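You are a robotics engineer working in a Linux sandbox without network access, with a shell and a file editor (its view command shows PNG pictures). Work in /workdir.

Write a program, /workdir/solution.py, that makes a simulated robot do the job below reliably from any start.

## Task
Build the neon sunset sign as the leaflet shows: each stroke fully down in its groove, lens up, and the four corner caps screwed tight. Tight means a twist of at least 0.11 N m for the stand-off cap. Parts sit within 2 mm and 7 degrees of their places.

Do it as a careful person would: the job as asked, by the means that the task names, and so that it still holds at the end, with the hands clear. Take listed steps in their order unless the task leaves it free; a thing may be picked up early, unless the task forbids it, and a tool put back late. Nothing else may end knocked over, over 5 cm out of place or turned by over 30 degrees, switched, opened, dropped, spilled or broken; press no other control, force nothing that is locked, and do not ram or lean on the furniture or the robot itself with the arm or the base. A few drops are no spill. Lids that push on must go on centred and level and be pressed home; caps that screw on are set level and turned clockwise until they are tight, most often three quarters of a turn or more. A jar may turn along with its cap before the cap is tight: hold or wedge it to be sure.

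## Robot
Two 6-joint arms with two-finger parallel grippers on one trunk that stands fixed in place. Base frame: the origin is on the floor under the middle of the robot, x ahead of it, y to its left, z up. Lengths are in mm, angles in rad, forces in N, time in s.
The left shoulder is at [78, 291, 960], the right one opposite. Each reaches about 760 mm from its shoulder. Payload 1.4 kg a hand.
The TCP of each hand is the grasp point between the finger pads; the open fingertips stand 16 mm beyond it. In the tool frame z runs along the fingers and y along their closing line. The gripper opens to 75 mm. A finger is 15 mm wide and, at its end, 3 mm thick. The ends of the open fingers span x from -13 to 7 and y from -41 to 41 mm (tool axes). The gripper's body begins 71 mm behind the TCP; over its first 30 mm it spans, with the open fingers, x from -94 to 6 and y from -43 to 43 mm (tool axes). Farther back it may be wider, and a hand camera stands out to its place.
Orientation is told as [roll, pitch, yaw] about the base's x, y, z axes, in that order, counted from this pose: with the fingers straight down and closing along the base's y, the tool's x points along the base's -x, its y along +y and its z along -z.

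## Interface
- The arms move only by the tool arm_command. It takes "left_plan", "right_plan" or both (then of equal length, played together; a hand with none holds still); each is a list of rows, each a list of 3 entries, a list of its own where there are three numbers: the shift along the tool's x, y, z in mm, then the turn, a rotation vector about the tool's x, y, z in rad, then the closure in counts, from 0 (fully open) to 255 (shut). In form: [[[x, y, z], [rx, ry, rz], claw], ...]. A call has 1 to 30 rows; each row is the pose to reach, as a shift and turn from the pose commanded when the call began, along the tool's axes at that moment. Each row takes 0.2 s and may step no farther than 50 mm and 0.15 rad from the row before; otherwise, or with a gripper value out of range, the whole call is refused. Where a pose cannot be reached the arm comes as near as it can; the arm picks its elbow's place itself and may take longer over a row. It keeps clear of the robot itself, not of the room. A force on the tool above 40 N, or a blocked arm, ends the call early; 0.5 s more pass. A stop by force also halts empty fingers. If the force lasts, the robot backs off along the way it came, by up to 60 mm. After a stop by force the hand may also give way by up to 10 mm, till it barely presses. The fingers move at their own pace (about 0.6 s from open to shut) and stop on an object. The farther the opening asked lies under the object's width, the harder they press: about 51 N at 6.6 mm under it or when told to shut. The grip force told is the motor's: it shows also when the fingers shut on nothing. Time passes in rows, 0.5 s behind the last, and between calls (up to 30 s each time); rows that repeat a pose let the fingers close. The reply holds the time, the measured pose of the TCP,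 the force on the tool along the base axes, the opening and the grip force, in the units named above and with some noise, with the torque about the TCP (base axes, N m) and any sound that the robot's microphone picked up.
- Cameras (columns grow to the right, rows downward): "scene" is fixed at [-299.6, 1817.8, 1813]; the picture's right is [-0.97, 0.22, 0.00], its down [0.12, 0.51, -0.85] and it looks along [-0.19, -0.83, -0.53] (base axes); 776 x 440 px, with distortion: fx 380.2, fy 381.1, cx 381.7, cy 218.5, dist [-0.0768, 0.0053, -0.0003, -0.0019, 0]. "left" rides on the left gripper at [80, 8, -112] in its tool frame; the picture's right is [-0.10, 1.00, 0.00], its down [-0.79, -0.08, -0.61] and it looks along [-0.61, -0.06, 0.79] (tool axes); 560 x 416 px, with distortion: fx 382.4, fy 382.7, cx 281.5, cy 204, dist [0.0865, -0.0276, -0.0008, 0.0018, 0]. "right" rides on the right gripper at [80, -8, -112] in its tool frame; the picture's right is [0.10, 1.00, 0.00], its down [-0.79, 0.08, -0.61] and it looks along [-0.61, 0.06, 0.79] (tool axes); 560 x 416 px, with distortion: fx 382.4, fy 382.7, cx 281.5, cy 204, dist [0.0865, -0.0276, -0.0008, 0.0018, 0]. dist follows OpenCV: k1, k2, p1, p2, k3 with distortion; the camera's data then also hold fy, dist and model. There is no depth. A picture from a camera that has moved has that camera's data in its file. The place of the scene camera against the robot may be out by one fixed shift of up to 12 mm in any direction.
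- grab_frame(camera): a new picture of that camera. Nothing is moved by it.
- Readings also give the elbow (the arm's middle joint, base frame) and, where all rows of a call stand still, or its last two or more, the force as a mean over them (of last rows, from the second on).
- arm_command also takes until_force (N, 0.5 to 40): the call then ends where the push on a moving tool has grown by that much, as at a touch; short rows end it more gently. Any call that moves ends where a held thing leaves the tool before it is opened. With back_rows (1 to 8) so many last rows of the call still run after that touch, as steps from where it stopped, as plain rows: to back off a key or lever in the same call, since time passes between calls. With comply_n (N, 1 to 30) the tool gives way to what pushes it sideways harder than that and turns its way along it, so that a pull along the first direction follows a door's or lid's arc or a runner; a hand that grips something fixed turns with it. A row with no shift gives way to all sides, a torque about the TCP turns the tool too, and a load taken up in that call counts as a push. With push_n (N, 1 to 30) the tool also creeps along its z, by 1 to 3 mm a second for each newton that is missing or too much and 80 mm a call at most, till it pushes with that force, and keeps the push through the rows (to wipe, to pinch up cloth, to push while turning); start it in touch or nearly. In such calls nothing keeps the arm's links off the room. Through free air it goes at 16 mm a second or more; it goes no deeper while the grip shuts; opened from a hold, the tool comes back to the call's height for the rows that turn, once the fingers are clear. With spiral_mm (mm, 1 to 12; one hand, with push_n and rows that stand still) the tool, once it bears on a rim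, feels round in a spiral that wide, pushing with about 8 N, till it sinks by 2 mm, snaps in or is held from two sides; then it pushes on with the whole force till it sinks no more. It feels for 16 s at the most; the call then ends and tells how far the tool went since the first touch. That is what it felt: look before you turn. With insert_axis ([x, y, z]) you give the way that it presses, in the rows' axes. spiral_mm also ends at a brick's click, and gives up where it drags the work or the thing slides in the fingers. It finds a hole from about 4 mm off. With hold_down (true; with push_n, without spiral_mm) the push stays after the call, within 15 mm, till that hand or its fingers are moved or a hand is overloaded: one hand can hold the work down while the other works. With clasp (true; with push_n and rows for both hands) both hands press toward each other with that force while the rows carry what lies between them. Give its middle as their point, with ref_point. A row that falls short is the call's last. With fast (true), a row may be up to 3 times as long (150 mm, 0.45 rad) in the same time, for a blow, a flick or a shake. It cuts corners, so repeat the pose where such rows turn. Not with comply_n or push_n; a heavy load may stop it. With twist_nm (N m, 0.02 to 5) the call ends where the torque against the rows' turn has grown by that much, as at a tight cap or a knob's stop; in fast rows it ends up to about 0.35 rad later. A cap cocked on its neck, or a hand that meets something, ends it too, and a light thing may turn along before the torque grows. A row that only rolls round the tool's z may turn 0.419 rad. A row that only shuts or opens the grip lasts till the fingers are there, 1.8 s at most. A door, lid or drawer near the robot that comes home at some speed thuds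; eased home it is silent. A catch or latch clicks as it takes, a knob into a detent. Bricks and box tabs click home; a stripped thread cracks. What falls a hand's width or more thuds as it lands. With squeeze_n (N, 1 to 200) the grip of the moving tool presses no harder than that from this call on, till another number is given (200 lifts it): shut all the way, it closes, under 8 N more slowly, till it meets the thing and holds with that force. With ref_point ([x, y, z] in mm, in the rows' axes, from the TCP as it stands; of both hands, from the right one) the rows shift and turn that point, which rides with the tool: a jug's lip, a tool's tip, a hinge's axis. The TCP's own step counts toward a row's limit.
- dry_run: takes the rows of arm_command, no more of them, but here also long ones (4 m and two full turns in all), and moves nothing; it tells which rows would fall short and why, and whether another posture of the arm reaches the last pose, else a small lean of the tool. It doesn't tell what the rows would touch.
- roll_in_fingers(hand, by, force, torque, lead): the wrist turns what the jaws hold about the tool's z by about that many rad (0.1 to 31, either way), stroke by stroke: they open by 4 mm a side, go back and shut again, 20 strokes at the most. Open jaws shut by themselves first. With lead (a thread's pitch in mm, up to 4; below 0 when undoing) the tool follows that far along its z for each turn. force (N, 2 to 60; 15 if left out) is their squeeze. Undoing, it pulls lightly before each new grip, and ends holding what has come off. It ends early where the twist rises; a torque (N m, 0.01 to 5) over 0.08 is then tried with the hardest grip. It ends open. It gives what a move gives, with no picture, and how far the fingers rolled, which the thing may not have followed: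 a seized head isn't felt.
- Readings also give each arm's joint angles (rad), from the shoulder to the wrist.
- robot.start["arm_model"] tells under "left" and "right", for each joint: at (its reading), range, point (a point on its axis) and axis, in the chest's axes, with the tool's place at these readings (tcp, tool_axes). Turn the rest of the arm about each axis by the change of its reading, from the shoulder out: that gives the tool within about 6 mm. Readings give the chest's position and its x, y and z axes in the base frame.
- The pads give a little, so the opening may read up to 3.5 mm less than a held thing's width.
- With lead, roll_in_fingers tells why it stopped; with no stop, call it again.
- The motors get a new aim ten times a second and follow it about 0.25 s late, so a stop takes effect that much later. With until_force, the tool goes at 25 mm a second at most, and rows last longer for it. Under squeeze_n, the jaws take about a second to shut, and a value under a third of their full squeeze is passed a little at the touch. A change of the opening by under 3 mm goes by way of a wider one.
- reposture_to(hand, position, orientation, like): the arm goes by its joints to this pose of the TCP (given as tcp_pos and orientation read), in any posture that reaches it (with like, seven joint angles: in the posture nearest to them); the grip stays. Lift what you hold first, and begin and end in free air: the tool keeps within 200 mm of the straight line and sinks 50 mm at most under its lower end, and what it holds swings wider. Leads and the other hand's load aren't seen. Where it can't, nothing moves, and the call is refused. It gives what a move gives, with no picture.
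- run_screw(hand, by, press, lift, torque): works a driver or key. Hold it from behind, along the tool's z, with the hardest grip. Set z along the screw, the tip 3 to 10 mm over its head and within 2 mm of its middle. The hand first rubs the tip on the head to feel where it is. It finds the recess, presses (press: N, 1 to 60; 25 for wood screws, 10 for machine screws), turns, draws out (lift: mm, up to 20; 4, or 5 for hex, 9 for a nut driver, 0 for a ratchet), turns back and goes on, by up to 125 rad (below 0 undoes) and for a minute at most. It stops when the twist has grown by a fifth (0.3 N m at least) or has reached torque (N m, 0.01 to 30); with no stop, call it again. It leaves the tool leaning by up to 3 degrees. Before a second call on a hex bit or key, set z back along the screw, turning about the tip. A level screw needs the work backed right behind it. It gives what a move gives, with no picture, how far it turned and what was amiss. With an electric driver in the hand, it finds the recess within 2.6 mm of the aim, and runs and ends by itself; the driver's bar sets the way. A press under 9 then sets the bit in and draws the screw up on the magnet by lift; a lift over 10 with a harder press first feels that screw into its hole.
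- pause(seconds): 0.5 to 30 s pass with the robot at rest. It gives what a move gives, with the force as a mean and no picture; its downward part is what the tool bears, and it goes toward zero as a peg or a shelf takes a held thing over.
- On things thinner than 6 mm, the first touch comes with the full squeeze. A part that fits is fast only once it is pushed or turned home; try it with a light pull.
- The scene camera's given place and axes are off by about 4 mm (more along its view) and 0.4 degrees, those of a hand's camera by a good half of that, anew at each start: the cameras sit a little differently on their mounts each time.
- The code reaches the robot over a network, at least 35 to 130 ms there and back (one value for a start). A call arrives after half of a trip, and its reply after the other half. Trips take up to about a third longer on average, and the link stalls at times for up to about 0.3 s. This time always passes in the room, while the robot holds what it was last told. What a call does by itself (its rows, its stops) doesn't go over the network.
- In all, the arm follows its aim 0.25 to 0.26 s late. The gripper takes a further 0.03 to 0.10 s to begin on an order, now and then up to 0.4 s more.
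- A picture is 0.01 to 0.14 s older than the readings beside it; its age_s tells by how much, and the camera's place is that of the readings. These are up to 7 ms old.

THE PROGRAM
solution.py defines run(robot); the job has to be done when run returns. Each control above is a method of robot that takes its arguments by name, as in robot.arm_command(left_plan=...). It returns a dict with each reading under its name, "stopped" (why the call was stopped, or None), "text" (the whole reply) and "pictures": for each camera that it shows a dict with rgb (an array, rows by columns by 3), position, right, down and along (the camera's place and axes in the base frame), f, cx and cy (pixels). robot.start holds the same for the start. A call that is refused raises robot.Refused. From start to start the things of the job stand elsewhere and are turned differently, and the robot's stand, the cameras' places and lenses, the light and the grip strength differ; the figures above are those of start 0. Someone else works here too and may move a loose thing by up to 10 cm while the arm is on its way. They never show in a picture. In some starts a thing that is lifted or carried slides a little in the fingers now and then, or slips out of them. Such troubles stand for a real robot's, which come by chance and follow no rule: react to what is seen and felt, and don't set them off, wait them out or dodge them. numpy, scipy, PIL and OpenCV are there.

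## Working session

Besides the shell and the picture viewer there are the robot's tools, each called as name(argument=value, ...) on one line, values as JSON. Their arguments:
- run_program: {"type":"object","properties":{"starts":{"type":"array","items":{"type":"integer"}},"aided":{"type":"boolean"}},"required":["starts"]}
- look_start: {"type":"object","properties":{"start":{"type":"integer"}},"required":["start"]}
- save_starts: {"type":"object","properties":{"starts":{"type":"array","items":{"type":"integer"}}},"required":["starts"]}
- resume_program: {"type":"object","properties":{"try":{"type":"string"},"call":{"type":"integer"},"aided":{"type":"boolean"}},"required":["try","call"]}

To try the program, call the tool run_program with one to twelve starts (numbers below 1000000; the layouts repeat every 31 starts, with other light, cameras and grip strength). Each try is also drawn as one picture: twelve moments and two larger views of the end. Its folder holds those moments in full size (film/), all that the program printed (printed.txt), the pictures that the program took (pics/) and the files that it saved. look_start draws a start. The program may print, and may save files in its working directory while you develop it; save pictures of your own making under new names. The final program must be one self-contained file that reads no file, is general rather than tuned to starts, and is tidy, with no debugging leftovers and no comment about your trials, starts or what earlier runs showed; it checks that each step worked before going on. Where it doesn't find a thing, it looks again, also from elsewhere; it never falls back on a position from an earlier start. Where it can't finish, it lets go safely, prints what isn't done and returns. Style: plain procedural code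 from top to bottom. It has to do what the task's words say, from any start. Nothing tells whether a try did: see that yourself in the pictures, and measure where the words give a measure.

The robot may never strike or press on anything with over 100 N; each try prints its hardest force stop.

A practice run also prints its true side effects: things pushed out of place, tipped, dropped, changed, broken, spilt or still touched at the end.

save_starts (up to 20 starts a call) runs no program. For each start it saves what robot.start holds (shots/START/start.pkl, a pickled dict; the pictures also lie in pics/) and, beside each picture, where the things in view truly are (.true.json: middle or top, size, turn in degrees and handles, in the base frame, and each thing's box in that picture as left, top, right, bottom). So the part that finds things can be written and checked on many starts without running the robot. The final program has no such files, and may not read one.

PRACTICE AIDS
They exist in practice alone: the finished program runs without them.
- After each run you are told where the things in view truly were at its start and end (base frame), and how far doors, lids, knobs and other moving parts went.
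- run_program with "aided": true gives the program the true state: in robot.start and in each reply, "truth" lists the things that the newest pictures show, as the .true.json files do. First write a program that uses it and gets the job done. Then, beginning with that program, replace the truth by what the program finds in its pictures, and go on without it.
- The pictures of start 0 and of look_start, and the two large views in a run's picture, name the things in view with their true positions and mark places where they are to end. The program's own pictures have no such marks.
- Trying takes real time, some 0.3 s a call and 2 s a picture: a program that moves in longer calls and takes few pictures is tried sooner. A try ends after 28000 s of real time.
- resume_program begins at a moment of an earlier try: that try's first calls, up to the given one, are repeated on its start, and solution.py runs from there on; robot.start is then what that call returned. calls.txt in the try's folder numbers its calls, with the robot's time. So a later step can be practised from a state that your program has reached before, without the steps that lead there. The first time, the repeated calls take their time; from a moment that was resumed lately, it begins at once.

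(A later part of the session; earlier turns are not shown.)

run_program(starts=[24,3,25])

```text
start 24: the program ran to its end; ended at 399 s after 403 calls; force stops 0; side effects: none; picture: runs/011_start24/film.png
truly, at the start (base frame, mm): grooved backboard middle [480.0, -110.0, 760.0], turned -90.0 degrees; neon sun middle [622.0, 368.0, 748.0], turned 16.0 degrees; neon ray middle [436.0, 98.0, 748.0], turned 94.0 degrees; neon ray middle [389.0, 193.0, 748.0], turned -62.0 degrees; neon ray middle [420.0, -398.0, 748.0], turned -127.0 degrees; neon ray middle [678.0, -230.0, 748.0], turned -71.0 degrees; neon ray middle [520.0, -320.0, 748.0], turned 60.0 degrees; neon hull middle [734.0, -465.0, 748.0], turned 175.0 degrees; neon mainsail middle [628.0, 130.0, 748.0], turned 121.0 degrees; neon jib middle [422.0, -471.0, 748.0], turned -152.0 degrees; long neon wave middle [549.0, 254.0, 748.0], turned -85.0 degrees; long neon wave middle [668.0, -377.0, 748.0], turned -106.0 degrees; long neon wave middle [482.0, 169.0, 748.0], turned -20.0 degrees; short neon wave middle [324.0, -466.0, 748.0], turned 75.0 degrees; short neon wave middle [298.0, 219.0, 748.0], turned -118.0 degrees; neon gull middle [299.0, -69.0, 748.0], turned 41.0 degrees
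truly, at the end (base frame, mm): grooved backboard middle [480.0, -110.0, 760.0], turned -90.0 degrees; neon sun middle [480.0, -44.0, 774.0], turned -90.0 degrees; neon ray middle [678.0, -230.0, 748.0], turned -71.0 degrees; neon ray middle [520.0, -320.0, 748.0], turned 60.0 degrees; neon hull middle [734.0, -465.0, 748.0], turned 175.0 degrees; neon jib middle [517.0, -169.0, 774.0], turned -90.0 degrees; long neon wave middle [416.0, -110.0, 774.0], turned -91.0 degrees; long neon wave middle [668.0, -377.0, 748.0], turned -106.0 degrees; long neon wave middle [417.0, -11.0, 774.0], turned -90.0 degrees; short neon wave middle [383.0, -60.0, 774.0], turned -90.0 degrees; neon gull middle [559.0, -113.0, 779.0], turned -103.0 degrees; stand-off cap middle [650.0, -35.0, 747.0], turned 80.0 degrees; stand-off cap middle [434.0, -313.0, 747.0], turned 119.0 degrees; stand-off cap middle [300.0, -303.0, 747.0], turned 88.0 degrees; leaflet middle [810.0, -144.0, 873.0], turned -89.0 degrees; folded teal t-shirt middle [472.0, 547.0, 771.0], turned -89.0 degrees
real 815.6780190467834

start 3: the program crashed; ended at 357 s after 341 calls; force stops 0; side effects: sunset swell is still touched; picture: runs/011_start3/film.png
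truly, at the start (base frame, mm): grooved backboard middle [480.0, -60.0, 760.0], turned -90.0 degrees; neon sun middle [536.0, 348.0, 748.0], turned -64.0 degrees; neon ray middle [416.0, 265.0, 748.0], turned -117.0 degrees; neon ray middle [437.0, 215.0, 748.0], turned -128.0 degrees; neon ray middle [621.0, -264.0, 748.0], turned -121.0 degrees; neon ray middle [437.0, -445.0, 748.0], turned 25.0 degrees; neon hull middle [686.0, -393.0, 748.0], turned 57.0 degrees; neon mainsail middle [593.0, 229.0, 748.0], turned 13.0 degrees; neon jib middle [575.0, -380.0, 748.0], turned -105.0 degrees; long neon wave middle [336.0, 269.0, 748.0], turned -149.0 degrees; long neon wave middle [422.0, -314.0, 748.0], turned -2.0 degrees; long neon wave middle [295.0, 181.0, 748.0], turned -108.0 degrees; short neon wave middle [430.0, -269.0, 748.0], turned 179.0 degrees; neon gull middle [345.0, -446.0, 748.0], turned -128.0 degrees; neon gull middle [658.0, 103.0, 748.0], turned -57.0 degrees; stand-off cap middle [286.0, -106.0, 747.0], turned 171.0 degrees
truly, at the end (base frame, mm): grooved backboard middle [480.0, -60.0, 760.0], turned -90.0 degrees; neon sun middle [480.0, 6.0, 774.0], turned -90.0 degrees; neon ray middle [416.0, 265.0, 748.0], turned -117.0 degrees; neon hull middle [686.0, -393.0, 748.0], turned 57.0 degrees; neon mainsail middle [593.0, 229.0, 748.0], turned 13.0 degrees; long neon wave middle [336.0, 269.0, 748.0], turned -148.0 degrees; long neon wave middle [416.0, -60.0, 774.0], turned -90.0 degrees; short neon wave middle [430.0, -269.0, 748.0], turned 179.0 degrees; short neon wave middle [681.0, 265.0, 748.0], turned -171.0 degrees; neon gull middle [345.0, -446.0, 748.0], turned -128.0 degrees; neon gull middle [658.0, 103.0, 748.0],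 turned -57.0 degrees; stand-off cap middle [336.0, -267.0, 747.0], turned 52.0 degrees; stand-off cap middle [328.0, -207.0, 747.0], turned -61.0 degrees; folded teal t-shirt middle [464.0, 589.0, 750.0], turned -91.0 degrees; folded teal t-shirt middle [472.0, 597.0, 771.0], turned -89.0 degrees
real 653.0365927219391
Traceback (most recent call last):
  File "solution.py", line 1457, in run
    try: work(robot)
         ~~~~^^^^^^^
  File "solution.py", line 1453, in work
    held = pick(hand, thing, plan['grasp'])
  File "solution.py", line 1351, in pick
    held = {'kind': kind, 'grip': inverse(tool(hand)) @ seen}
                                  ~~~~~~~~~~~~~~~~~~~~^~~~~~
ValueError: matmul: Input operand 1 does not have enough dimensions (has 0, gufunc core with signature (n?,k),(k,m?)->(n?,m?) requires 1)

start 25: the program ran to its end; ended at 129 s after 100 calls; force stops 0; side effects: none; picture: runs/011_start25/film.png
truly, at the start (base frame, mm): grooved backboard middle [430.0, 40.0, 760.0], turned -90.0 degrees; neon sun middle [558.0, 364.0, 748.0], turned -172.0 degrees; neon ray middle [433.0, 393.0, 748.0], turned -78.0 degrees; neon ray middle [593.0, 17.0, 748.0], turned 30.0 degrees; neon ray middle [527.0, -361.0, 748.0], turned -91.0 degrees; neon ray middle [469.0, -196.0, 748.0], turned 100.0 degrees; neon ray middle [622.0, -237.0, 748.0], turned 39.0 degrees; neon hull middle [477.0, -293.0, 748.0], turned 71.0 degrees; neon mainsail middle [734.0, 366.0, 748.0], turned -136.0 degrees; neon jib middle [390.0, -236.0, 748.0], turned -88.0 degrees; long neon wave middle [345.0, 437.0, 748.0], turned 110.0 degrees; long neon wave middle [271.0, -351.0, 748.0], turned 137.0 degrees; long neon wave middle [254.0, 473.0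, 748.0], turned 49.0 degrees; short neon wave middle [273.0, -18.0, 748.0], turned 92.0 degrees; short neon wave middle [458.0, 301.0, 748.0], turned 123.0 degrees; neon gull middle [351.0, -329.0, 748.0], turned -112.0 degrees
truly, at the end (base frame, mm): grooved backboard middle [430.0, 40.0, 760.0], turned -90.0 degrees; neon ray middle [482.0, 106.0, 774.0], turned 0.0 degrees; neon ray middle [527.0, -361.0, 748.0], turned -91.0 degrees; neon ray middle [469.0, -196.0, 748.0], turned 100.0 degrees; neon ray middle [622.0, -237.0, 748.0], turned 39.0 degrees; neon hull middle [477.0, -293.0, 748.0], turned 71.0 degrees; neon mainsail middle [734.0, 366.0, 748.0], turned -136.0 degrees; neon jib middle [390.0, -236.0, 748.0], turned -88.0 degrees; long neon wave middle [345.0, 437.0, 748.0], turned 110.0 degrees; long neon wave middle [271.0, -351.0, 748.0], turned 137.0 degrees; long neon wave middle [254.0, 473.0, 748.0], turned 49.0 degrees; short neon wave middle [273.0, -18.0, 748.0], turned 92.0 degrees; short neon wave middle [458.0, 301.0, 748.0], turned 123.0 degrees; neon gull middle [351.0, -329.0, 748.0], turned -112.0 degrees; stand-off cap middle [312.0, -202.0, 747.0], turned -145.0 degrees; stand-off cap middle [221.0, -125.0, 747.0], turned -139.0 degrees
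real 210.61576581001282
```

```bash
cd /workdir/runs; wc -l ../solution.py; grep -v settle 011_start24/log.txt | grep -E "things|PLAN|RESULT|above|down -9|TEXT|STOP" | cut -c1-220; grep -E "things|errors" 011_start25/log.txt | cut -c1-1200
```

```text
1458 ../solution.py
[4 c2 v-1] TEXT right hand out of reach, approached as far as the arm can: row 3 (row 3: joint 4 at its end (1 is at the shoulder); short by 38.0 mm and 0.0 rad)
[4 c2 v-1] STOPPED None
[49 c35 v14] TEXT right hand out of reach, approached as far as the arm can: row 1 (row 1: joint 4 at its end (1 is at the shoulder); short by 45.0 mm and 0.0 rad)
[49 c35 v14] STOPPED None
[52 c37 v14] TEXT right hand out of reach, approached as far as the arm can: row 1 (row 1: joint 4 at its end (1 is at the shoulder); short by 40.0 mm and 0.0 rad)
[52 c37 v14] STOPPED None
[52 c39 v15] TEXT right hand out of reach, approached as far as the arm can: row 1 (row 1: joint 4 at its end (1 is at the shoulder); short by 28.0 mm and 0.0 rad)
[52 c39 v15] STOPPED None
[54 c41 v15] TEXT right hand out of reach, approached as far as the arm can: row 1 (row 1: joint 4 at its end (1 is at the shoulder); short by 44.0 mm and 0.0 rad)
[54 c41 v15] STOPPED None
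[55 c43 v16] TEXT right hand out of reach, approached as far as the arm can: row 1 (row 1: joint 4 at its end (1 is at the shoulder); short by 28.0 mm and 0.0 rad)
[55 c43 v16] STOPPED None
[56 c45 v16] TEXT right hand out of reach, approached as far as the arm can: row 1 (row 1: joint 4 at its end (1 is at the shoulder); short by 45.0 mm and 0.0 rad)
[56 c45 v16] STOPPED None
[57 c47 v17] TEXT right hand out of reach, approached as far as the arm can: row 1 (row 1: joint 4 at its end (1 is at the shoulder); short by 43.0 mm and 0.0 rad)
[57 c47 v17] STOPPED None
[59 c49 v17] TEXT right hand out of reach, approached as far as the arm can: row 1 (row 1: joint 4 at its end (1 is at the shoulder); short by 37.0 mm and 0.017 rad)
[59 c49 v17] STOPPED None
[60 c51 v18] TEXT right hand out of reach, approached as far as the arm can: row 1 (row 1: joint 4 at its end (1 is at the shoulder); short by 42.0 mm and 0.0 rad)
[60 c51 v18] STOPPED None
[61 c53 v18] TEXT right hand out of reach, approached as far as the arm can: row 1 (row 1: joint 4 at its end (1 is at the shoulder); short by 36.0 mm and 0.017 rad)
[61 c53 v18] STOPPED None
[62 c55 v19] TEXT right hand out of reach, approached as far as the arm can: row 1 (row 1: joint 4 at its end (1 is at the shoulder); short by 47.0 mm and 0.0 rad)
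[62 c55 v19] STOPPED None
[64 c57 v19] TEXT right hand out of reach, approached as far as the arm can: row 1 (row 1: joint 4 at its end (1 is at the shoulder); short by 39.0 mm and 0.017 rad)
[64 c57 v19] STOPPED None
[65 c59 v20] TEXT right hand out of reach, approached as far as the arm can: row 1 (row 1: joint 4 at its end (1 is at the shoulder); short by 46.0 mm and 0.0 rad)
[65 c59 v20] STOPPED None
[66 c61 v20] TEXT right hand out of reach, approached as far as the arm can: row 1 (row 1: joint 4 at its end (1 is at the shoulder); short by 40.0 mm and 0.017 rad)
[66 c61 v20] STOPPED None
[67 c63 v21] TEXT right hand out of reach, approached as far as the arm can: row 1 (row 1: joint 4 at its end (1 is at the shoulder); short by 45.0 mm and 0.0 rad)
[67 c63 v21] STOPPED None
[69 c65 v21] TEXT right hand out of reach, approached as far as the arm can: row 1 (row 1: joint 4 at its end (1 is at the shoulder); short by 39.0 mm and 0.017 rad)
[69 c65 v21] STOPPED None
[70 c67 v22] TEXT right hand out of reach, approached as far as the arm can: row 1 (row 1: joint 4 at its end (1 is at the shoulder); short by 45.0 mm and 0.0 rad)
[70 c67 v22] STOPPED None
[71 c69 v22] TEXT right hand out of reach, approached as far as the arm can: row 2 (row 2: joint 4 at its end (1 is at the shoulder); short by 45.0 mm and 0.035 rad)
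[71 c69 v22] STOPPED None
[72 c70 v22] TEXT right hand out of reach, approached as far as the arm can: row 1 (row 1: joint 4 at its end (1 is at the shoulder); short by 43.0 mm and 0.0 rad)
[72 c70 v22] STOPPED None
[74 c72 v22] TEXT right hand out of reach, approached as far as the arm can: row 2 (row 2: joint 4 at its end (1 is at the shoulder); short by 42.0 mm and 0.035 rad)
[74 c72 v22] STOPPED None
[75 c73 v22] TEXT right hand out of reach, approached as far as the arm can: row 1 (row 1: joint 4 at its end (1 is at the shoulder); short by 45.0 mm and 0.0 rad)
[75 c73 v22] STOPPED None
[76 c75 v22] TEXT right hand out of reach, approached as far as the arm can: row 2 (row 2: joint 4 at its end (1 is at the shoulder); short by 44.0 mm and 0.017 rad)
[76 c75 v22] STOPPED None
[77 c76 v22] TEXT right hand out of reach, approached as far as the arm can: row 1 (row 1: joint 4 at its end (1 is at the shoulder); short by 45.0 mm and 0.0 rad)
[77 c76 v22] STOPPED None
[79 c78 v22] TEXT right hand out of reach, approached as far as the arm can: row 2 (row 2: joint 4 at its end (1 is at the shoulder); short by 44.0 mm and 0.017 rad)
[79 c78 v22] STOPPED None
[80 c79 v22] TEXT right hand out of reach, approached as far as the arm can: row 1 (row 1: joint 4 at its end (1 is at the shoulder); short by 46.0 mm and 0.0 rad)
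[80 c79 v22] STOPPED None
[81 c81 v22] TEXT right hand out of reach, approached as far as the arm can: row 2 (row 2: joint 4 at its end (1 is at the shoulder); short by 40.0 mm and 0.017 rad)
[81 c81 v22] STOPPED None
[82 c82 v22] TEXT right hand out of reach, approached as far as the arm can: row 1 (row 1: joint 4 at its end (1 is at the shoulder); short by 46.0 mm and 0.0 rad)
[82 c82 v22] STOPPED None
[84 c84 v22] TEXT right hand out of reach, approached as far as the arm can: row 2 (row 2: joint 4 at its end (1 is at the shoulder); short by 40.0 mm and 0.035 rad)
[84 c84 v22] STOPPED None
[85 c85 v22] TEXT right hand out of reach, approached as far as the arm can: row 1 (row 1: joint 4 at its end (1 is at the shoulder); short by 46.0 mm and 0.0 rad)
[85 c85 v22] STOPPED None
[86 c87 v22] TEXT right hand out of reach, approached as far as the arm can: row 2 (row 2: joint 4 at its end (1 is at the shoulder); short by 43.0 mm and 0.017 rad)
[86 c87 v22] STOPPED None
[87 c88 v22] TEXT right hand out of reach, approached as far as the arm can: row 1 (row 1: joint 4 at its end (1 is at the shoulder); short by 43.0 mm and 0.0 rad)
[87 c88 v22] STOPPED None
[89 c90 v22] TEXT right hand out of reach, approached as far as the arm can: row 2 (row 2: joint 4 at its end (1 is at the shoulder); short by 40.0 mm and 0.017 rad)
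[89 c90 v22] STOPPED None
[89 c90 v22] things [('cap', [292.0, -309.0], 0.84, 8), ('cap', [304.0, 127.0], 0.82, 2), ('cap', [425.0, -321.0], 0.62, 2), ('cap', [645.0, -47.0], 0.66, 3), ('gull', [296.0, -73.0], 0.73, 11), ('gull', [394.0, 117.0], 
[89 c90 v22] PLAN 0 sun left 0.92 [625.43, 352.7] tilt 22.0 8.0
[95 c91 v22] TEXT right hand out of reach, approached as far as the arm can: row 1 (row 1: joint 4 at its end (1 is at the shoulder); short by 45.0 mm and 0.0 rad)
[95 c91 v22] STOPPED None
[97 c93 v22] TEXT right hand out of reach, approached as far as the arm can: row 2 (row 2: joint 4 at its end (1 is at the shoulder); short by 41.0 mm and 0.017 rad)
[97 c93 v22] STOPPED None
[124 c121 v28] above [0.34, -0.75, 5.73, 0.08, 0.07, -0.09]
[127 c124 v28] down -9 [-1.17, 0.88, 1.33, -0.01, -0.06, 0.26] [2.4, -1.5, 3.6]
[129 c128 v30] RESULT 0 [0.27, -0.36, 0.38, 0.0, -0.1, -0.15] 0.84
[129 c128 v30] PLAN 1 ray left 0.19 [434.93, 87.9] tilt 8.0 8.0
[130 c129 v30] TEXT right hand out of reach, approached as far as the arm can: row 1 (row 1: joint 4 at its end (1 is at the shoulder); short by 46.0 mm and 0.0 rad)
[130 c129 v30] STOPPED None
[132 c131 v30] TEXT right hand out of reach, approached as far as the arm can: row 2 (row 2: joint 4 at its end (1 is at the shoulder); short by 38.0 mm and 0.017 rad)
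[132 c131 v30] STOPPED None
[157 c157 v36] above [2.16, 0.79, 6.6, 0.11, -0.22, -0.21]
[160 c160 v36] down -9 [-0.11, 2.06, 4.29, 0.61, -0.12, -0.05] [-4.8, 3.4, 4.6]
[162 c164 v38] RESULT 1 [-1.08, 2.22, 1.99, 3.28, -1.28, 4.17] 0.62
[162 c164 v38] PLAN 2 ray right 0.34 [410.97, -405.14] tilt 15.0 8.0
[167 c166 v38] TEXT right hand out of reach, approached as far as the arm can: row 1 (row 1: joint 4 at its end (1 is at the shoulder); short by 46.0 mm and 0.0 rad)
[167 c166 v38] STOPPED None
[168 c168 v38] TEXT right hand out of reach, approached as far as the arm can: row 2 (row 2: joint 4 at its end (1 is at the shoulder); short by 43.0 mm and 0.017 rad)
[168 c168 v38] STOPPED None
[199 c200 v44] above [-0.76, 1.12, 4.75, -0.09, 0.09, -0.02]
[202 c203 v44] down -9 [4.38, -0.09, 4.67, -0.01, -1.1, 0.02] [2.1, 2.2, 2.1]
[204 c207 v46] RESULT 2 None None
[204 c207 v46] PLAN 3 ray left 0.82 [389.02, 184.44] tilt 29.0 8.0
[229 c230 v52] above [0.52, 0.41, 5.28, 0.17, -0.37, -0.31]
[232 c233 v52] down -9 [-0.54, 1.29, 5.51, 0.37, 0.48, 0.0] [6.8, -5.4, 2.0]
[235 c237 v54] RESULT 3 None None
[235 c237 v54] PLAN 4 ray right 2.03 [671.87, -242.78] tilt 35.0 34.0
[243 c240 v55] PLAN 5 ray right 2.05 [671.87, -242.78] tilt 35.0 34.0
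[244 c242 v56] NO PLAN 6
[244 c242 v56] NO PLAN 7
[244 c242 v56] PLAN 8 jib right 0.13 [411.72, -479.53] tilt 8.0 8.0
[266 c264 v62] above [0.31, -1.05, 6.36, -0.14, -0.1, -0.03]
[269 c267 v62] down -9 [-0.35, -1.44, 4.83, -0.16, 0.07, 0.1] [0.7, -0.6, 4.2]
[271 c271 v64] RESULT 8 [-0.39, -0.93, 1.7, -0.61, 0.12, 0.27] 0.89
[271 c271 v64] PLAN 9 long wave left 0.15 [481.97, 158.73] tilt 8.0 8.0
[296 c294 v70] above [0.25, 0.1, 5.78, 0.01, -0.11, 0.15]
[298 c297 v70] down -9 [1.08, 0.21, 2.71, -0.01, -0.06, 0.03] [-1.3, 2.1, 2.6]
[300 c301 v72] RESULT 9 [-0.75, -0.54, 3.59, -2.39, -1.36, 0.91] 0.91
[300 c301 v72] PLAN 10 long wave left 0.43 [550.63, 244.97] tilt 22.0 8.0
[326 c329 v78] above [0.4, -0.03, 6.53, -0.05, -0.04, 0.1]
[329 c332 v78] down -9 [0.09, 0.51, 4.25, 0.02, 0.1, 0.0] [-0.9, 1.1, 3.4]
[331 c336 v80] RESULT 10 [-1.31, -0.56, 1.82, -0.11, -0.21, -0.52] 0.88
[331 c336 v80] NO PLAN 11
[331 c336 v80] PLAN 12 short wave right 0.16 [313.85, -471.78] tilt 8.0 8.0
[364 c365 v86] above [-0.33, 1.26, 5.9, 0.2, 0.13, -0.05]
[366 c368 v86] down -9 [-1.66, -0.06, 4.61, 0.1, 0.09, 0.09] [-1.0, -1.0, 7.2]
[369 c372 v88] RESULT 12 [0.69, 0.69, 0.72, 1.65, 0.51, 0.89] 0.76
[369 c372 v88] PLAN 13 short wave right 0.48 [298.85, 211.83] tilt 22.0 8.0
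[371 c374 v89] NO PLAN 14
[371 c374 v89] PLAN 15 gull right 0.49 [296.37, -73.34] tilt 8.0 8.0
[394 c396 v95] above [-1.46, 0.59, 8.26, 0.15, 0.37, 0.13]
[397 c399 v95] down -9 [-2.07, 1.27, 6.44, 0.42, 0.35, 0.31] [6.6, 1.1, 4.3]
[399 c403 v97] RESULT 15 [0.89, 1.01, 3.65, -0.05, 0.79, -2.71] 0.5
[94 c66 v29] things [('cap', [553.0, 247.0], 0.86, 6), ('hull', [483.0, -289.0], 0.87, 7), ('mainsail', [732.0, 373.0], 0.59, 2), ('ray', [430.0, 394.0], 0.88, 3), ('ray', [475.0, -193.0], 0.92, 8), ('ray', [535.0, -356.0], 0.92, 4), ('ray', [595.0, 21.0], 0.96, 6), ('ray', [628.0, -232.0], 0.93, 5), ('short wave', [457.0, 304.0], 0.88, 5), ('sun', [555.0, 370.0], 0.89, 5)]
[94 c66 v29] errors [-0.51, 0.48, 0.04, -0.02, -0.24, 0.41, 0.14, -0.12, -0.53, -0.27, 0.04, -0.14, 0.64, 0.43, 0.29, 0.03, -0.61, 0.98, -0.69] [0.54, 0.27, 0.38, -0.64, 0.14, -0.82, -0.14, 0.12, 0.18, 0.77, -0.35, -0.93, -0.42, 0.1, 0.12, 0.31, -0.76, 0.79, -1.08]
```

```bash
cd /workdir/runs; awk '/PLAN 0 /,/PLAN 2 /' 011_start24/log.txt | cut -c1-170
```

```text
[89 c90 v22] PLAN 0 sun left 0.92 [625.43, 352.7] tilt 22.0 8.0
[95 c91 v22] TEXT right hand out of reach, approached as far as the arm can: row 1 (row 1: joint 4 at its end (1 is at the shoulder); short by 45.0 mm and 0.0 rad)
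[95 c91 v22] STOPPED None
[97 c93 v22] TEXT right hand out of reach, approached as far as the arm can: row 2 (row 2: joint 4 at its end (1 is at the shoulder); short by 41.0 mm and 0.017 rad)
[97 c93 v22] STOPPED None
[100 c95 v23]   refit sun [0.17, -0.84, -0.57] -0.13 108 0.97
[100 c95 v23]   settle [1.09, -2.11, -30.3] [0.12, 0.25, 0.14] [0.22, 0.87, -0.88, 0.27, 0.35, 0.4] [0.29, 2.74, 1.58, -4.04, 0.29, 0.35]
[102 c96 v23]   settle [0.93, -0.36, -0.25] [0.15, 0.19, -0.15] [0.32, 0.91, -0.84, 0.43, 0.48, 0.29] [0.1, 0.58, -1.12, 0.71, 0.14, -0.11]
[102 c97 v24]   refit sun [0.12, 0.13, -0.32] -0.02 84 0.9
[102 c97 v24]   settle [1.06, -0.22, -14.58] [0.12, 0.22, -0.17] [0.32, 0.91, -0.84, 0.43, 0.48, 0.29] [0.07, 1.88, -0.37, -1.32, 0.09, -0.14]
[103 c98 v24]   settle [-2.99, 0.54, -1.57] [-0.53, 0.83, 0.19] [0.05, 0.74, -1.22, 0.87, 0.06, -0.03] [-0.23, 0.41, -0.66, 1.15, -0.42, 0.12]
[104 c99 v24]   settle [0.61, 0.69, 1.75] [-0.1, -0.11, 0.1] [-0.21, 0.6, -0.56, 0.52, -0.34, 0.19] [-0.1, -0.06, -0.28, 0.24, -0.1, 0.04]
[105 c100 v24]   settle [0.8, -0.23, -0.91] [0.25, -0.28, 0.04] [-0.09, -0.33, -0.11, -0.14, -0.08, 0.25] [0.11, -0.08, 0.45, -0.66, 0.26, 0.06]
[106 c101 v24]   settle [-0.65, 1.1, 0.22] [0.02, 0.18, -0.21] [-0.02, -0.31, 0.08, -0.04, 0.15, -0.08] [-0.12, 0.02, -0.13, 0.24, -0.09, -0.33]
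[106 c102 v24]   settle [0.57, -0.89, 1.15] [0.0, -0.07, -0.03] [-0.01, 0.21, -0.39, 0.37, -0.22, -0.08] [0.1, -0.04, -0.18, 0.16, 0.02, 0.07]
[107 c103 v24]   settle [-1.58, 1.14, -4.06] [0.01, 0.18, 0.13] [-0.02, -0.13, 0.29, -0.25, -0.14, 0.14] [-0.12, 0.12, 0.68, -0.62, 0.03, -0.01]
[107 c104 v25]   refit sun [1.02, 0.07, 0.67] 0.14 67 0.76
[108 c105 v25] closed 7.6 59.3
[108 c106 v26]   grip [-0.9, -0.34, 0.07] [-0.5, 0.35, 0.2] 64 0.9
[113 c108 v27]   grip [-0.24, -0.05, -0.22] [0.28, 0.99, -0.3] 55 0.77
[113 c108 v27]   board [-0.2, -0.2, -0.52] [-0.18, 0.05, -0.05] 424 0.87
[113 c108 v27]   settle [-0.28, -1.88, -24.16] [-1.34, 0.6, -0.09] [0.04, 0.79, -0.7, 0.06, -0.37, -0.21] [-0.3, 0.69, 4.35, -5.38, -1.48, 0.06]
[114 c109 v27]   settle [2.59, -2.36, 2.51] [-0.25, -0.4, -0.13] [-0.06, 0.8, -1.14, 0.22, -0.31, 0.06] [0.04, 0.47, -1.42, 0.5, 0.01, -0.09]
[115 c110 v27]   settle [3.14, -0.95, 2.42] [-0.2, -0.39, 0.1] [0.01, 0.99, -1.42, 0.59, -0.15, -0.16] [-0.09, 0.33, -1.14, 0.37, 0.08, -0.01]
[116 c111 v27]   settle [2.51, -3.21, 3.45] [-0.51, -0.59, -0.07] [-0.02, 0.69, -0.99, 0.44, 0.19, -0.05] [0.09, 0.03, -0.71, -0.12, -0.05, 0.05]
[117 c112 v27]   settle [1.9, -0.63, 3.02] [-0.15, -0.29, 0.0] [0.05, 0.71, -1.02, 0.18, -0.21, 0.08] [-0.05, 0.05, -0.74, 0.39, 0.03, -0.07]
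[118 c113 v27]   settle [1.79, -1.9, 3.38] [-0.53, -0.43, -0.02] [-0.12, 0.34, -0.3, -0.13, 0.07, -0.12] [-0.01, -0.32, -0.02, -0.34, -0.17, 0.03]
[119 c114 v27]   settle [-1.19, 0.87, -2.29] [0.15, 0.06, -0.07] [-0.04, -0.47, 0.73, -0.75, -0.17, 0.08] [0.03, -0.22, 0.92, -0.54, 0.07, -0.07]
[119 c115 v28]   grip [-0.06, 0.05, 0.07] [0.01, -0.04, 0.11] 53 0.75
[119 c115 v28]   board [-0.17, -0.04, 0.28] [-0.03, 0.03, 0.11] 339 0.82
[119 c115 v28]   settle [-1.4, 0.73, -5.58] [0.16, 0.1, -0.07] [-0.04, -0.47, 0.73, -0.75, -0.17, 0.08] [0.05, -0.02, 1.28, -1.07, 0.06, -0.04]
[120 c116 v28]   settle [-0.18, -0.32, -0.97] [-0.07, 0.08, -0.02] [0.11, -0.2, 0.29, -0.39, 0.14, -0.14] [0.0, 0.11, 0.01, -0.11, -0.1, 0.01]
[121 c117 v28]   settle [-0.96, 1.11, -1.24] [0.44, 0.13, -0.01] [0.13, 0.39, 0.11, -0.06, 0.04, -0.15] [0.06, 0.14, -0.08, 0.33, 0.28, -0.04]
[122 c118 v28]   settle [-0.43, 1.21, 0.14] [0.05, -0.02, 0.14] [0.08, -0.06, 0.62, -0.18, 0.32, -0.08] [-0.05, -0.44, 0.83, -0.39, 0.08, 0.07]
[122 c119 v28]   settle [-0.52, -0.48, 0.47] [-0.3, 0.05, -0.25] [-0.13, -0.49, 0.7, -0.47, -0.02, -0.05] [-0.03, -0.25, 0.42, -0.26, -0.34, -0.2]
[123 c120 v28]   settle [-0.19, -0.82, 1.77] [0.14, 0.26, 0.03] [-0.07, 0.02, -0.9, 0.75, -0.25, -0.04] [0.07, 0.51, -1.46, 1.21, -0.01, 0.11]
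[124 c121 v28]   settle [0.75, 0.34, 0.14] [-0.07, 0.08, 0.09] [-0.0, 0.42, -0.64, 0.48, -0.27, 0.17] [-0.11, 0.17, -0.36, 0.2, -0.1, 0.02]
[124 c121 v28] above [0.34, -0.75, 5.73, 0.08, 0.07, -0.09]
[125 c122 v28] down -2 [-1.24, 0.43, 1.27, -0.04, 0.17, -0.02] [-1.9, 1.0, 0.0]
[126 c123 v28] down -5 [0.12, -0.09, 1.04, -0.04, 0.17, -0.14] [0.0, -0.5, 1.3]
[127 c124 v28] down -9 [-1.17, 0.88, 1.33, -0.01, -0.06, 0.26] [2.4, -1.5, 3.6]
[128 c126 v29] released [-1.02, 0.12, -0.87, -0.08, -0.36, 0.21] 12.2
[129 c128 v30]   board [0.63, 0.02, 0.88] [-0.0, -0.11, 0.02] 333 0.85
[129 c128 v30] RESULT 0 [0.27, -0.36, 0.38, 0.0, -0.1, -0.15] 0.84
[129 c128 v30] PLAN 1 ray left 0.19 [434.93, 87.9] tilt 8.0 8.0
[130 c129 v30] TEXT right hand out of reach, approached as far as the arm can: row 1 (row 1: joint 4 at its end (1 is at the shoulder); short by 46.0 mm and 0.0 rad)
[130 c129 v30] STOPPED None
[132 c131 v30] TEXT right hand out of reach, approached as far as the arm can: row 2 (row 2: joint 4 at its end (1 is at the shoulder); short by 38.0 mm and 0.017 rad)
[132 c131 v30] STOPPED None
[134 c133 v31]   refit ray [1.23, 2.04, 0.32] -0.09 50 1.0
[134 c133 v31]   settle [1.12, 4.15, -31.77] [0.56, 0.17, -0.14] [-0.05, 0.74, 0.21, -0.5, 0.4, -0.13] [-0.33, 3.4, 1.85, -4.73, 0.35, -0.51]
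[135 c134 v31]   settle [-0.91, -1.51, -0.28] [-0.23, 0.13, -0.2] [0.02, 0.34, 0.32, -0.33, 0.13, -0.21] [0.12, 0.01, 0.04, -0.05, -0.27, -0.06]
[136 c135 v31]   settle [3.13, -0.32, 3.3] [-0.23, -0.32, 0.14] [-0.09, 0.08, -0.27, 0.02, -0.27, -0.26] [-0.2, -0.15, -0.59, 0.35, -0.03, -0.05]
[137 c136 v31]   settle [-0.03, -0.74, 0.09] [0.12, -0.09, 0.0] [0.04, -0.21, -0.37, 0.22, -0.11, -0.12] [0.15, 0.04, -0.09, 0.01, 0.16, 0.14]
[137 c137 v32]   refit ray [-0.05, 0.11, 0.78] 0.14 50 1.0
[137 c137 v32]   settle [-0.08, -0.63, -13.14] [0.1, -0.11, 0.14] [0.04, -0.21, -0.37, 0.22, -0.11, -0.12] [0.15, 1.51, 0.59, -2.17, 0.16, 0.28]
[138 c138 v32]   settle [1.52, -0.95, 0.69] [-0.12, 0.18, -0.01] [0.02, 0.67, -0.57, 0.33, 0.03, 0.07] [-0.08, 0.34, -0.85, 0.61, -0.21, -0.08]
[139 c139 v32]   settle [1.16, -1.87, 1.9] [-0.23, -0.1, -0.15] [-0.04, 0.62, -0.72, 0.56, -0.39, -0.22] [0.07, -0.04, -0.44, 0.28, -0.15, -0.07]
[140 c140 v32]   settle [-1.88, 1.85, -3.46] [0.27, 0.01, 0.25] [0.12, -0.21, 0.3, -0.22, -0.14, 0.03] [0.02, 0.04, 0.86, -0.78, 0.25, 0.24]
[141 c141 v32]   settle [0.68, -2.24, 1.9] [-0.18, -0.21, -0.02] [0.25, 0.11, 0.03, -0.19, 0.21, 0.32] [0.18, -0.14, -0.25, 0.09, -0.03, 0.17]
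[142 c142 v32]   settle [1.3, -0.12, 0.11] [-0.07, -0.11, -0.03] [0.18, -0.14, -0.45, 0.23, -0.25, 0.22] [-0.08, 0.11, -0.24, 0.02, -0.01, -0.1]
[143 c143 v32]   settle [0.28, -1.3, 1.0] [-0.06, -0.1, -0.03] [0.02, 0.19, -0.61, 0.23, -0.16, -0.05] [0.13, -0.05, -0.17, 0.08, 0.0, 0.1]
[143 c144 v33]   refit ray [-0.23, 0.53, -0.11] -0.2 49 0.98
[144 c145 v33] closed 7.0 58.9
[144 c146 v34]   grip [-2.3, -1.0, 0.56] [-0.57, 0.49, -1.02] 19 1.0
[150 c149 v35]   grip [-0.03, -0.08, 0.13] [0.09, -0.21, 0.4] 18 1.0
[150 c149 v35]   board [0.41, -0.32, 0.16] [-0.14, -0.07, -0.22] 173 0.92
[150 c149 v35]   settle [-0.21, 0.79, -24.3] [0.3, 0.12, -0.51] [-0.03, 0.15, 0.7, -0.56, 0.09, 0.08] [0.02, 1.38, 2.87, -4.05, 0.2, -0.48]
[152 c150 v35]   settle [-0.21, 0.23, 0.44] [-0.15, -0.25, -0.07] [0.1, -0.28, 1.38, -1.07, 0.25, -0.23] [-0.01, -0.61, 1.1, -0.79, 0.01, -0.08]
[152 c151 v36]   grip [-0.06, 0.04, 0.11] [-0.02, 0.37, 0.05] 19 1.0
[152 c151 v36]   board [0.11, -0.21, 0.31] [-0.02, -0.07, 0.02] 163 0.88
[152 c151 v36]   settle [-0.16, 0.01, -2.86] [-0.52, -0.22, -0.1] [0.1, -0.28, 1.38, -1.07, 0.25, -0.23] [-0.11, -0.63, 1.92, -1.79, -0.32, -0.21]
[153 c152 v36]   settle [-0.34, -0.71, 0.67] [0.08, -0.08, 0.02] [0.02, -0.38, 0.22, -0.18, -0.13, -0.07] [0.13, -0.05, -0.06, 0.1, 0.11, 0.15]
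[154 c153 v36]   settle [1.7, 0.28, 0.92] [-0.31, -0.29, 0.14] [-0.06, -0.67, 0.15, -0.29, 0.14, 0.12] [-0.17, -0.28, 0.36, -0.5, -0.1, -0.03]
[154 c154 v36]   settle [-0.86, 0.02, -0.84] [0.14, 0.07, -0.02] [-0.03, -0.65, 0.38, -0.32, -0.16, -0.09] [0.08, 0.01, 0.17, -0.03, 0.08, 0.06]
[155 c155 v36]   settle [1.07, 0.9, 1.34] [0.28, 0.14, 0.23] [0.02, -0.01, -0.84, 0.73, 0.4, 0.29] [-0.09, 0.46, -1.22, 1.05, 0.16, 0.14]
[156 c156 v36]   settle [0.12, -1.52, 0.07] [-0.31, 0.0, -0.34] [-0.07, 0.33, -0.44, 0.15, 0.14, -0.02] [0.04, 0.09, -0.16, -0.13, -0.26, -0.31]
[157 c157 v36]   settle [-0.01, 2.25, -0.71] [0.24, 0.03, 0.21] [-0.04, 0.17, 0.03, -0.35, -0.05, -0.08] [-0.14, -0.17, 0.47, -0.14, 0.19, 0.07]
[157 c157 v36] above [2.16, 0.79, 6.6, 0.11, -0.22, -0.21]
[158 c158 v36] down -2 [-0.28, 2.46, 5.5, 0.67, -0.01, 0.28] [7.3, -5.7, 1.2]
[159 c159 v36] down -5 [1.29, 2.0, 4.87, 0.61, -0.12, -0.05] [1.0, -0.8, 3.7]
[160 c160 v36] down -9 [-0.11, 2.06, 4.29, 0.61, -0.12, -0.05] [-4.8, 3.4, 4.6]
[161 c162 v37] released [-0.68, -1.81, -0.34, -0.1, 0.01, -0.06] 11.8
[162 c164 v38]   board [0.09, 2.04, -0.73] [-0.09, 0.21, 0.07] 171 0.94
[162 c164 v38] RESULT 1 [-1.08, 2.22, 1.99, 3.28, -1.28, 4.17] 0.62
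[162 c164 v38] PLAN 2 ray right 0.34 [410.97, -405.14] tilt 15.0 8.0
```

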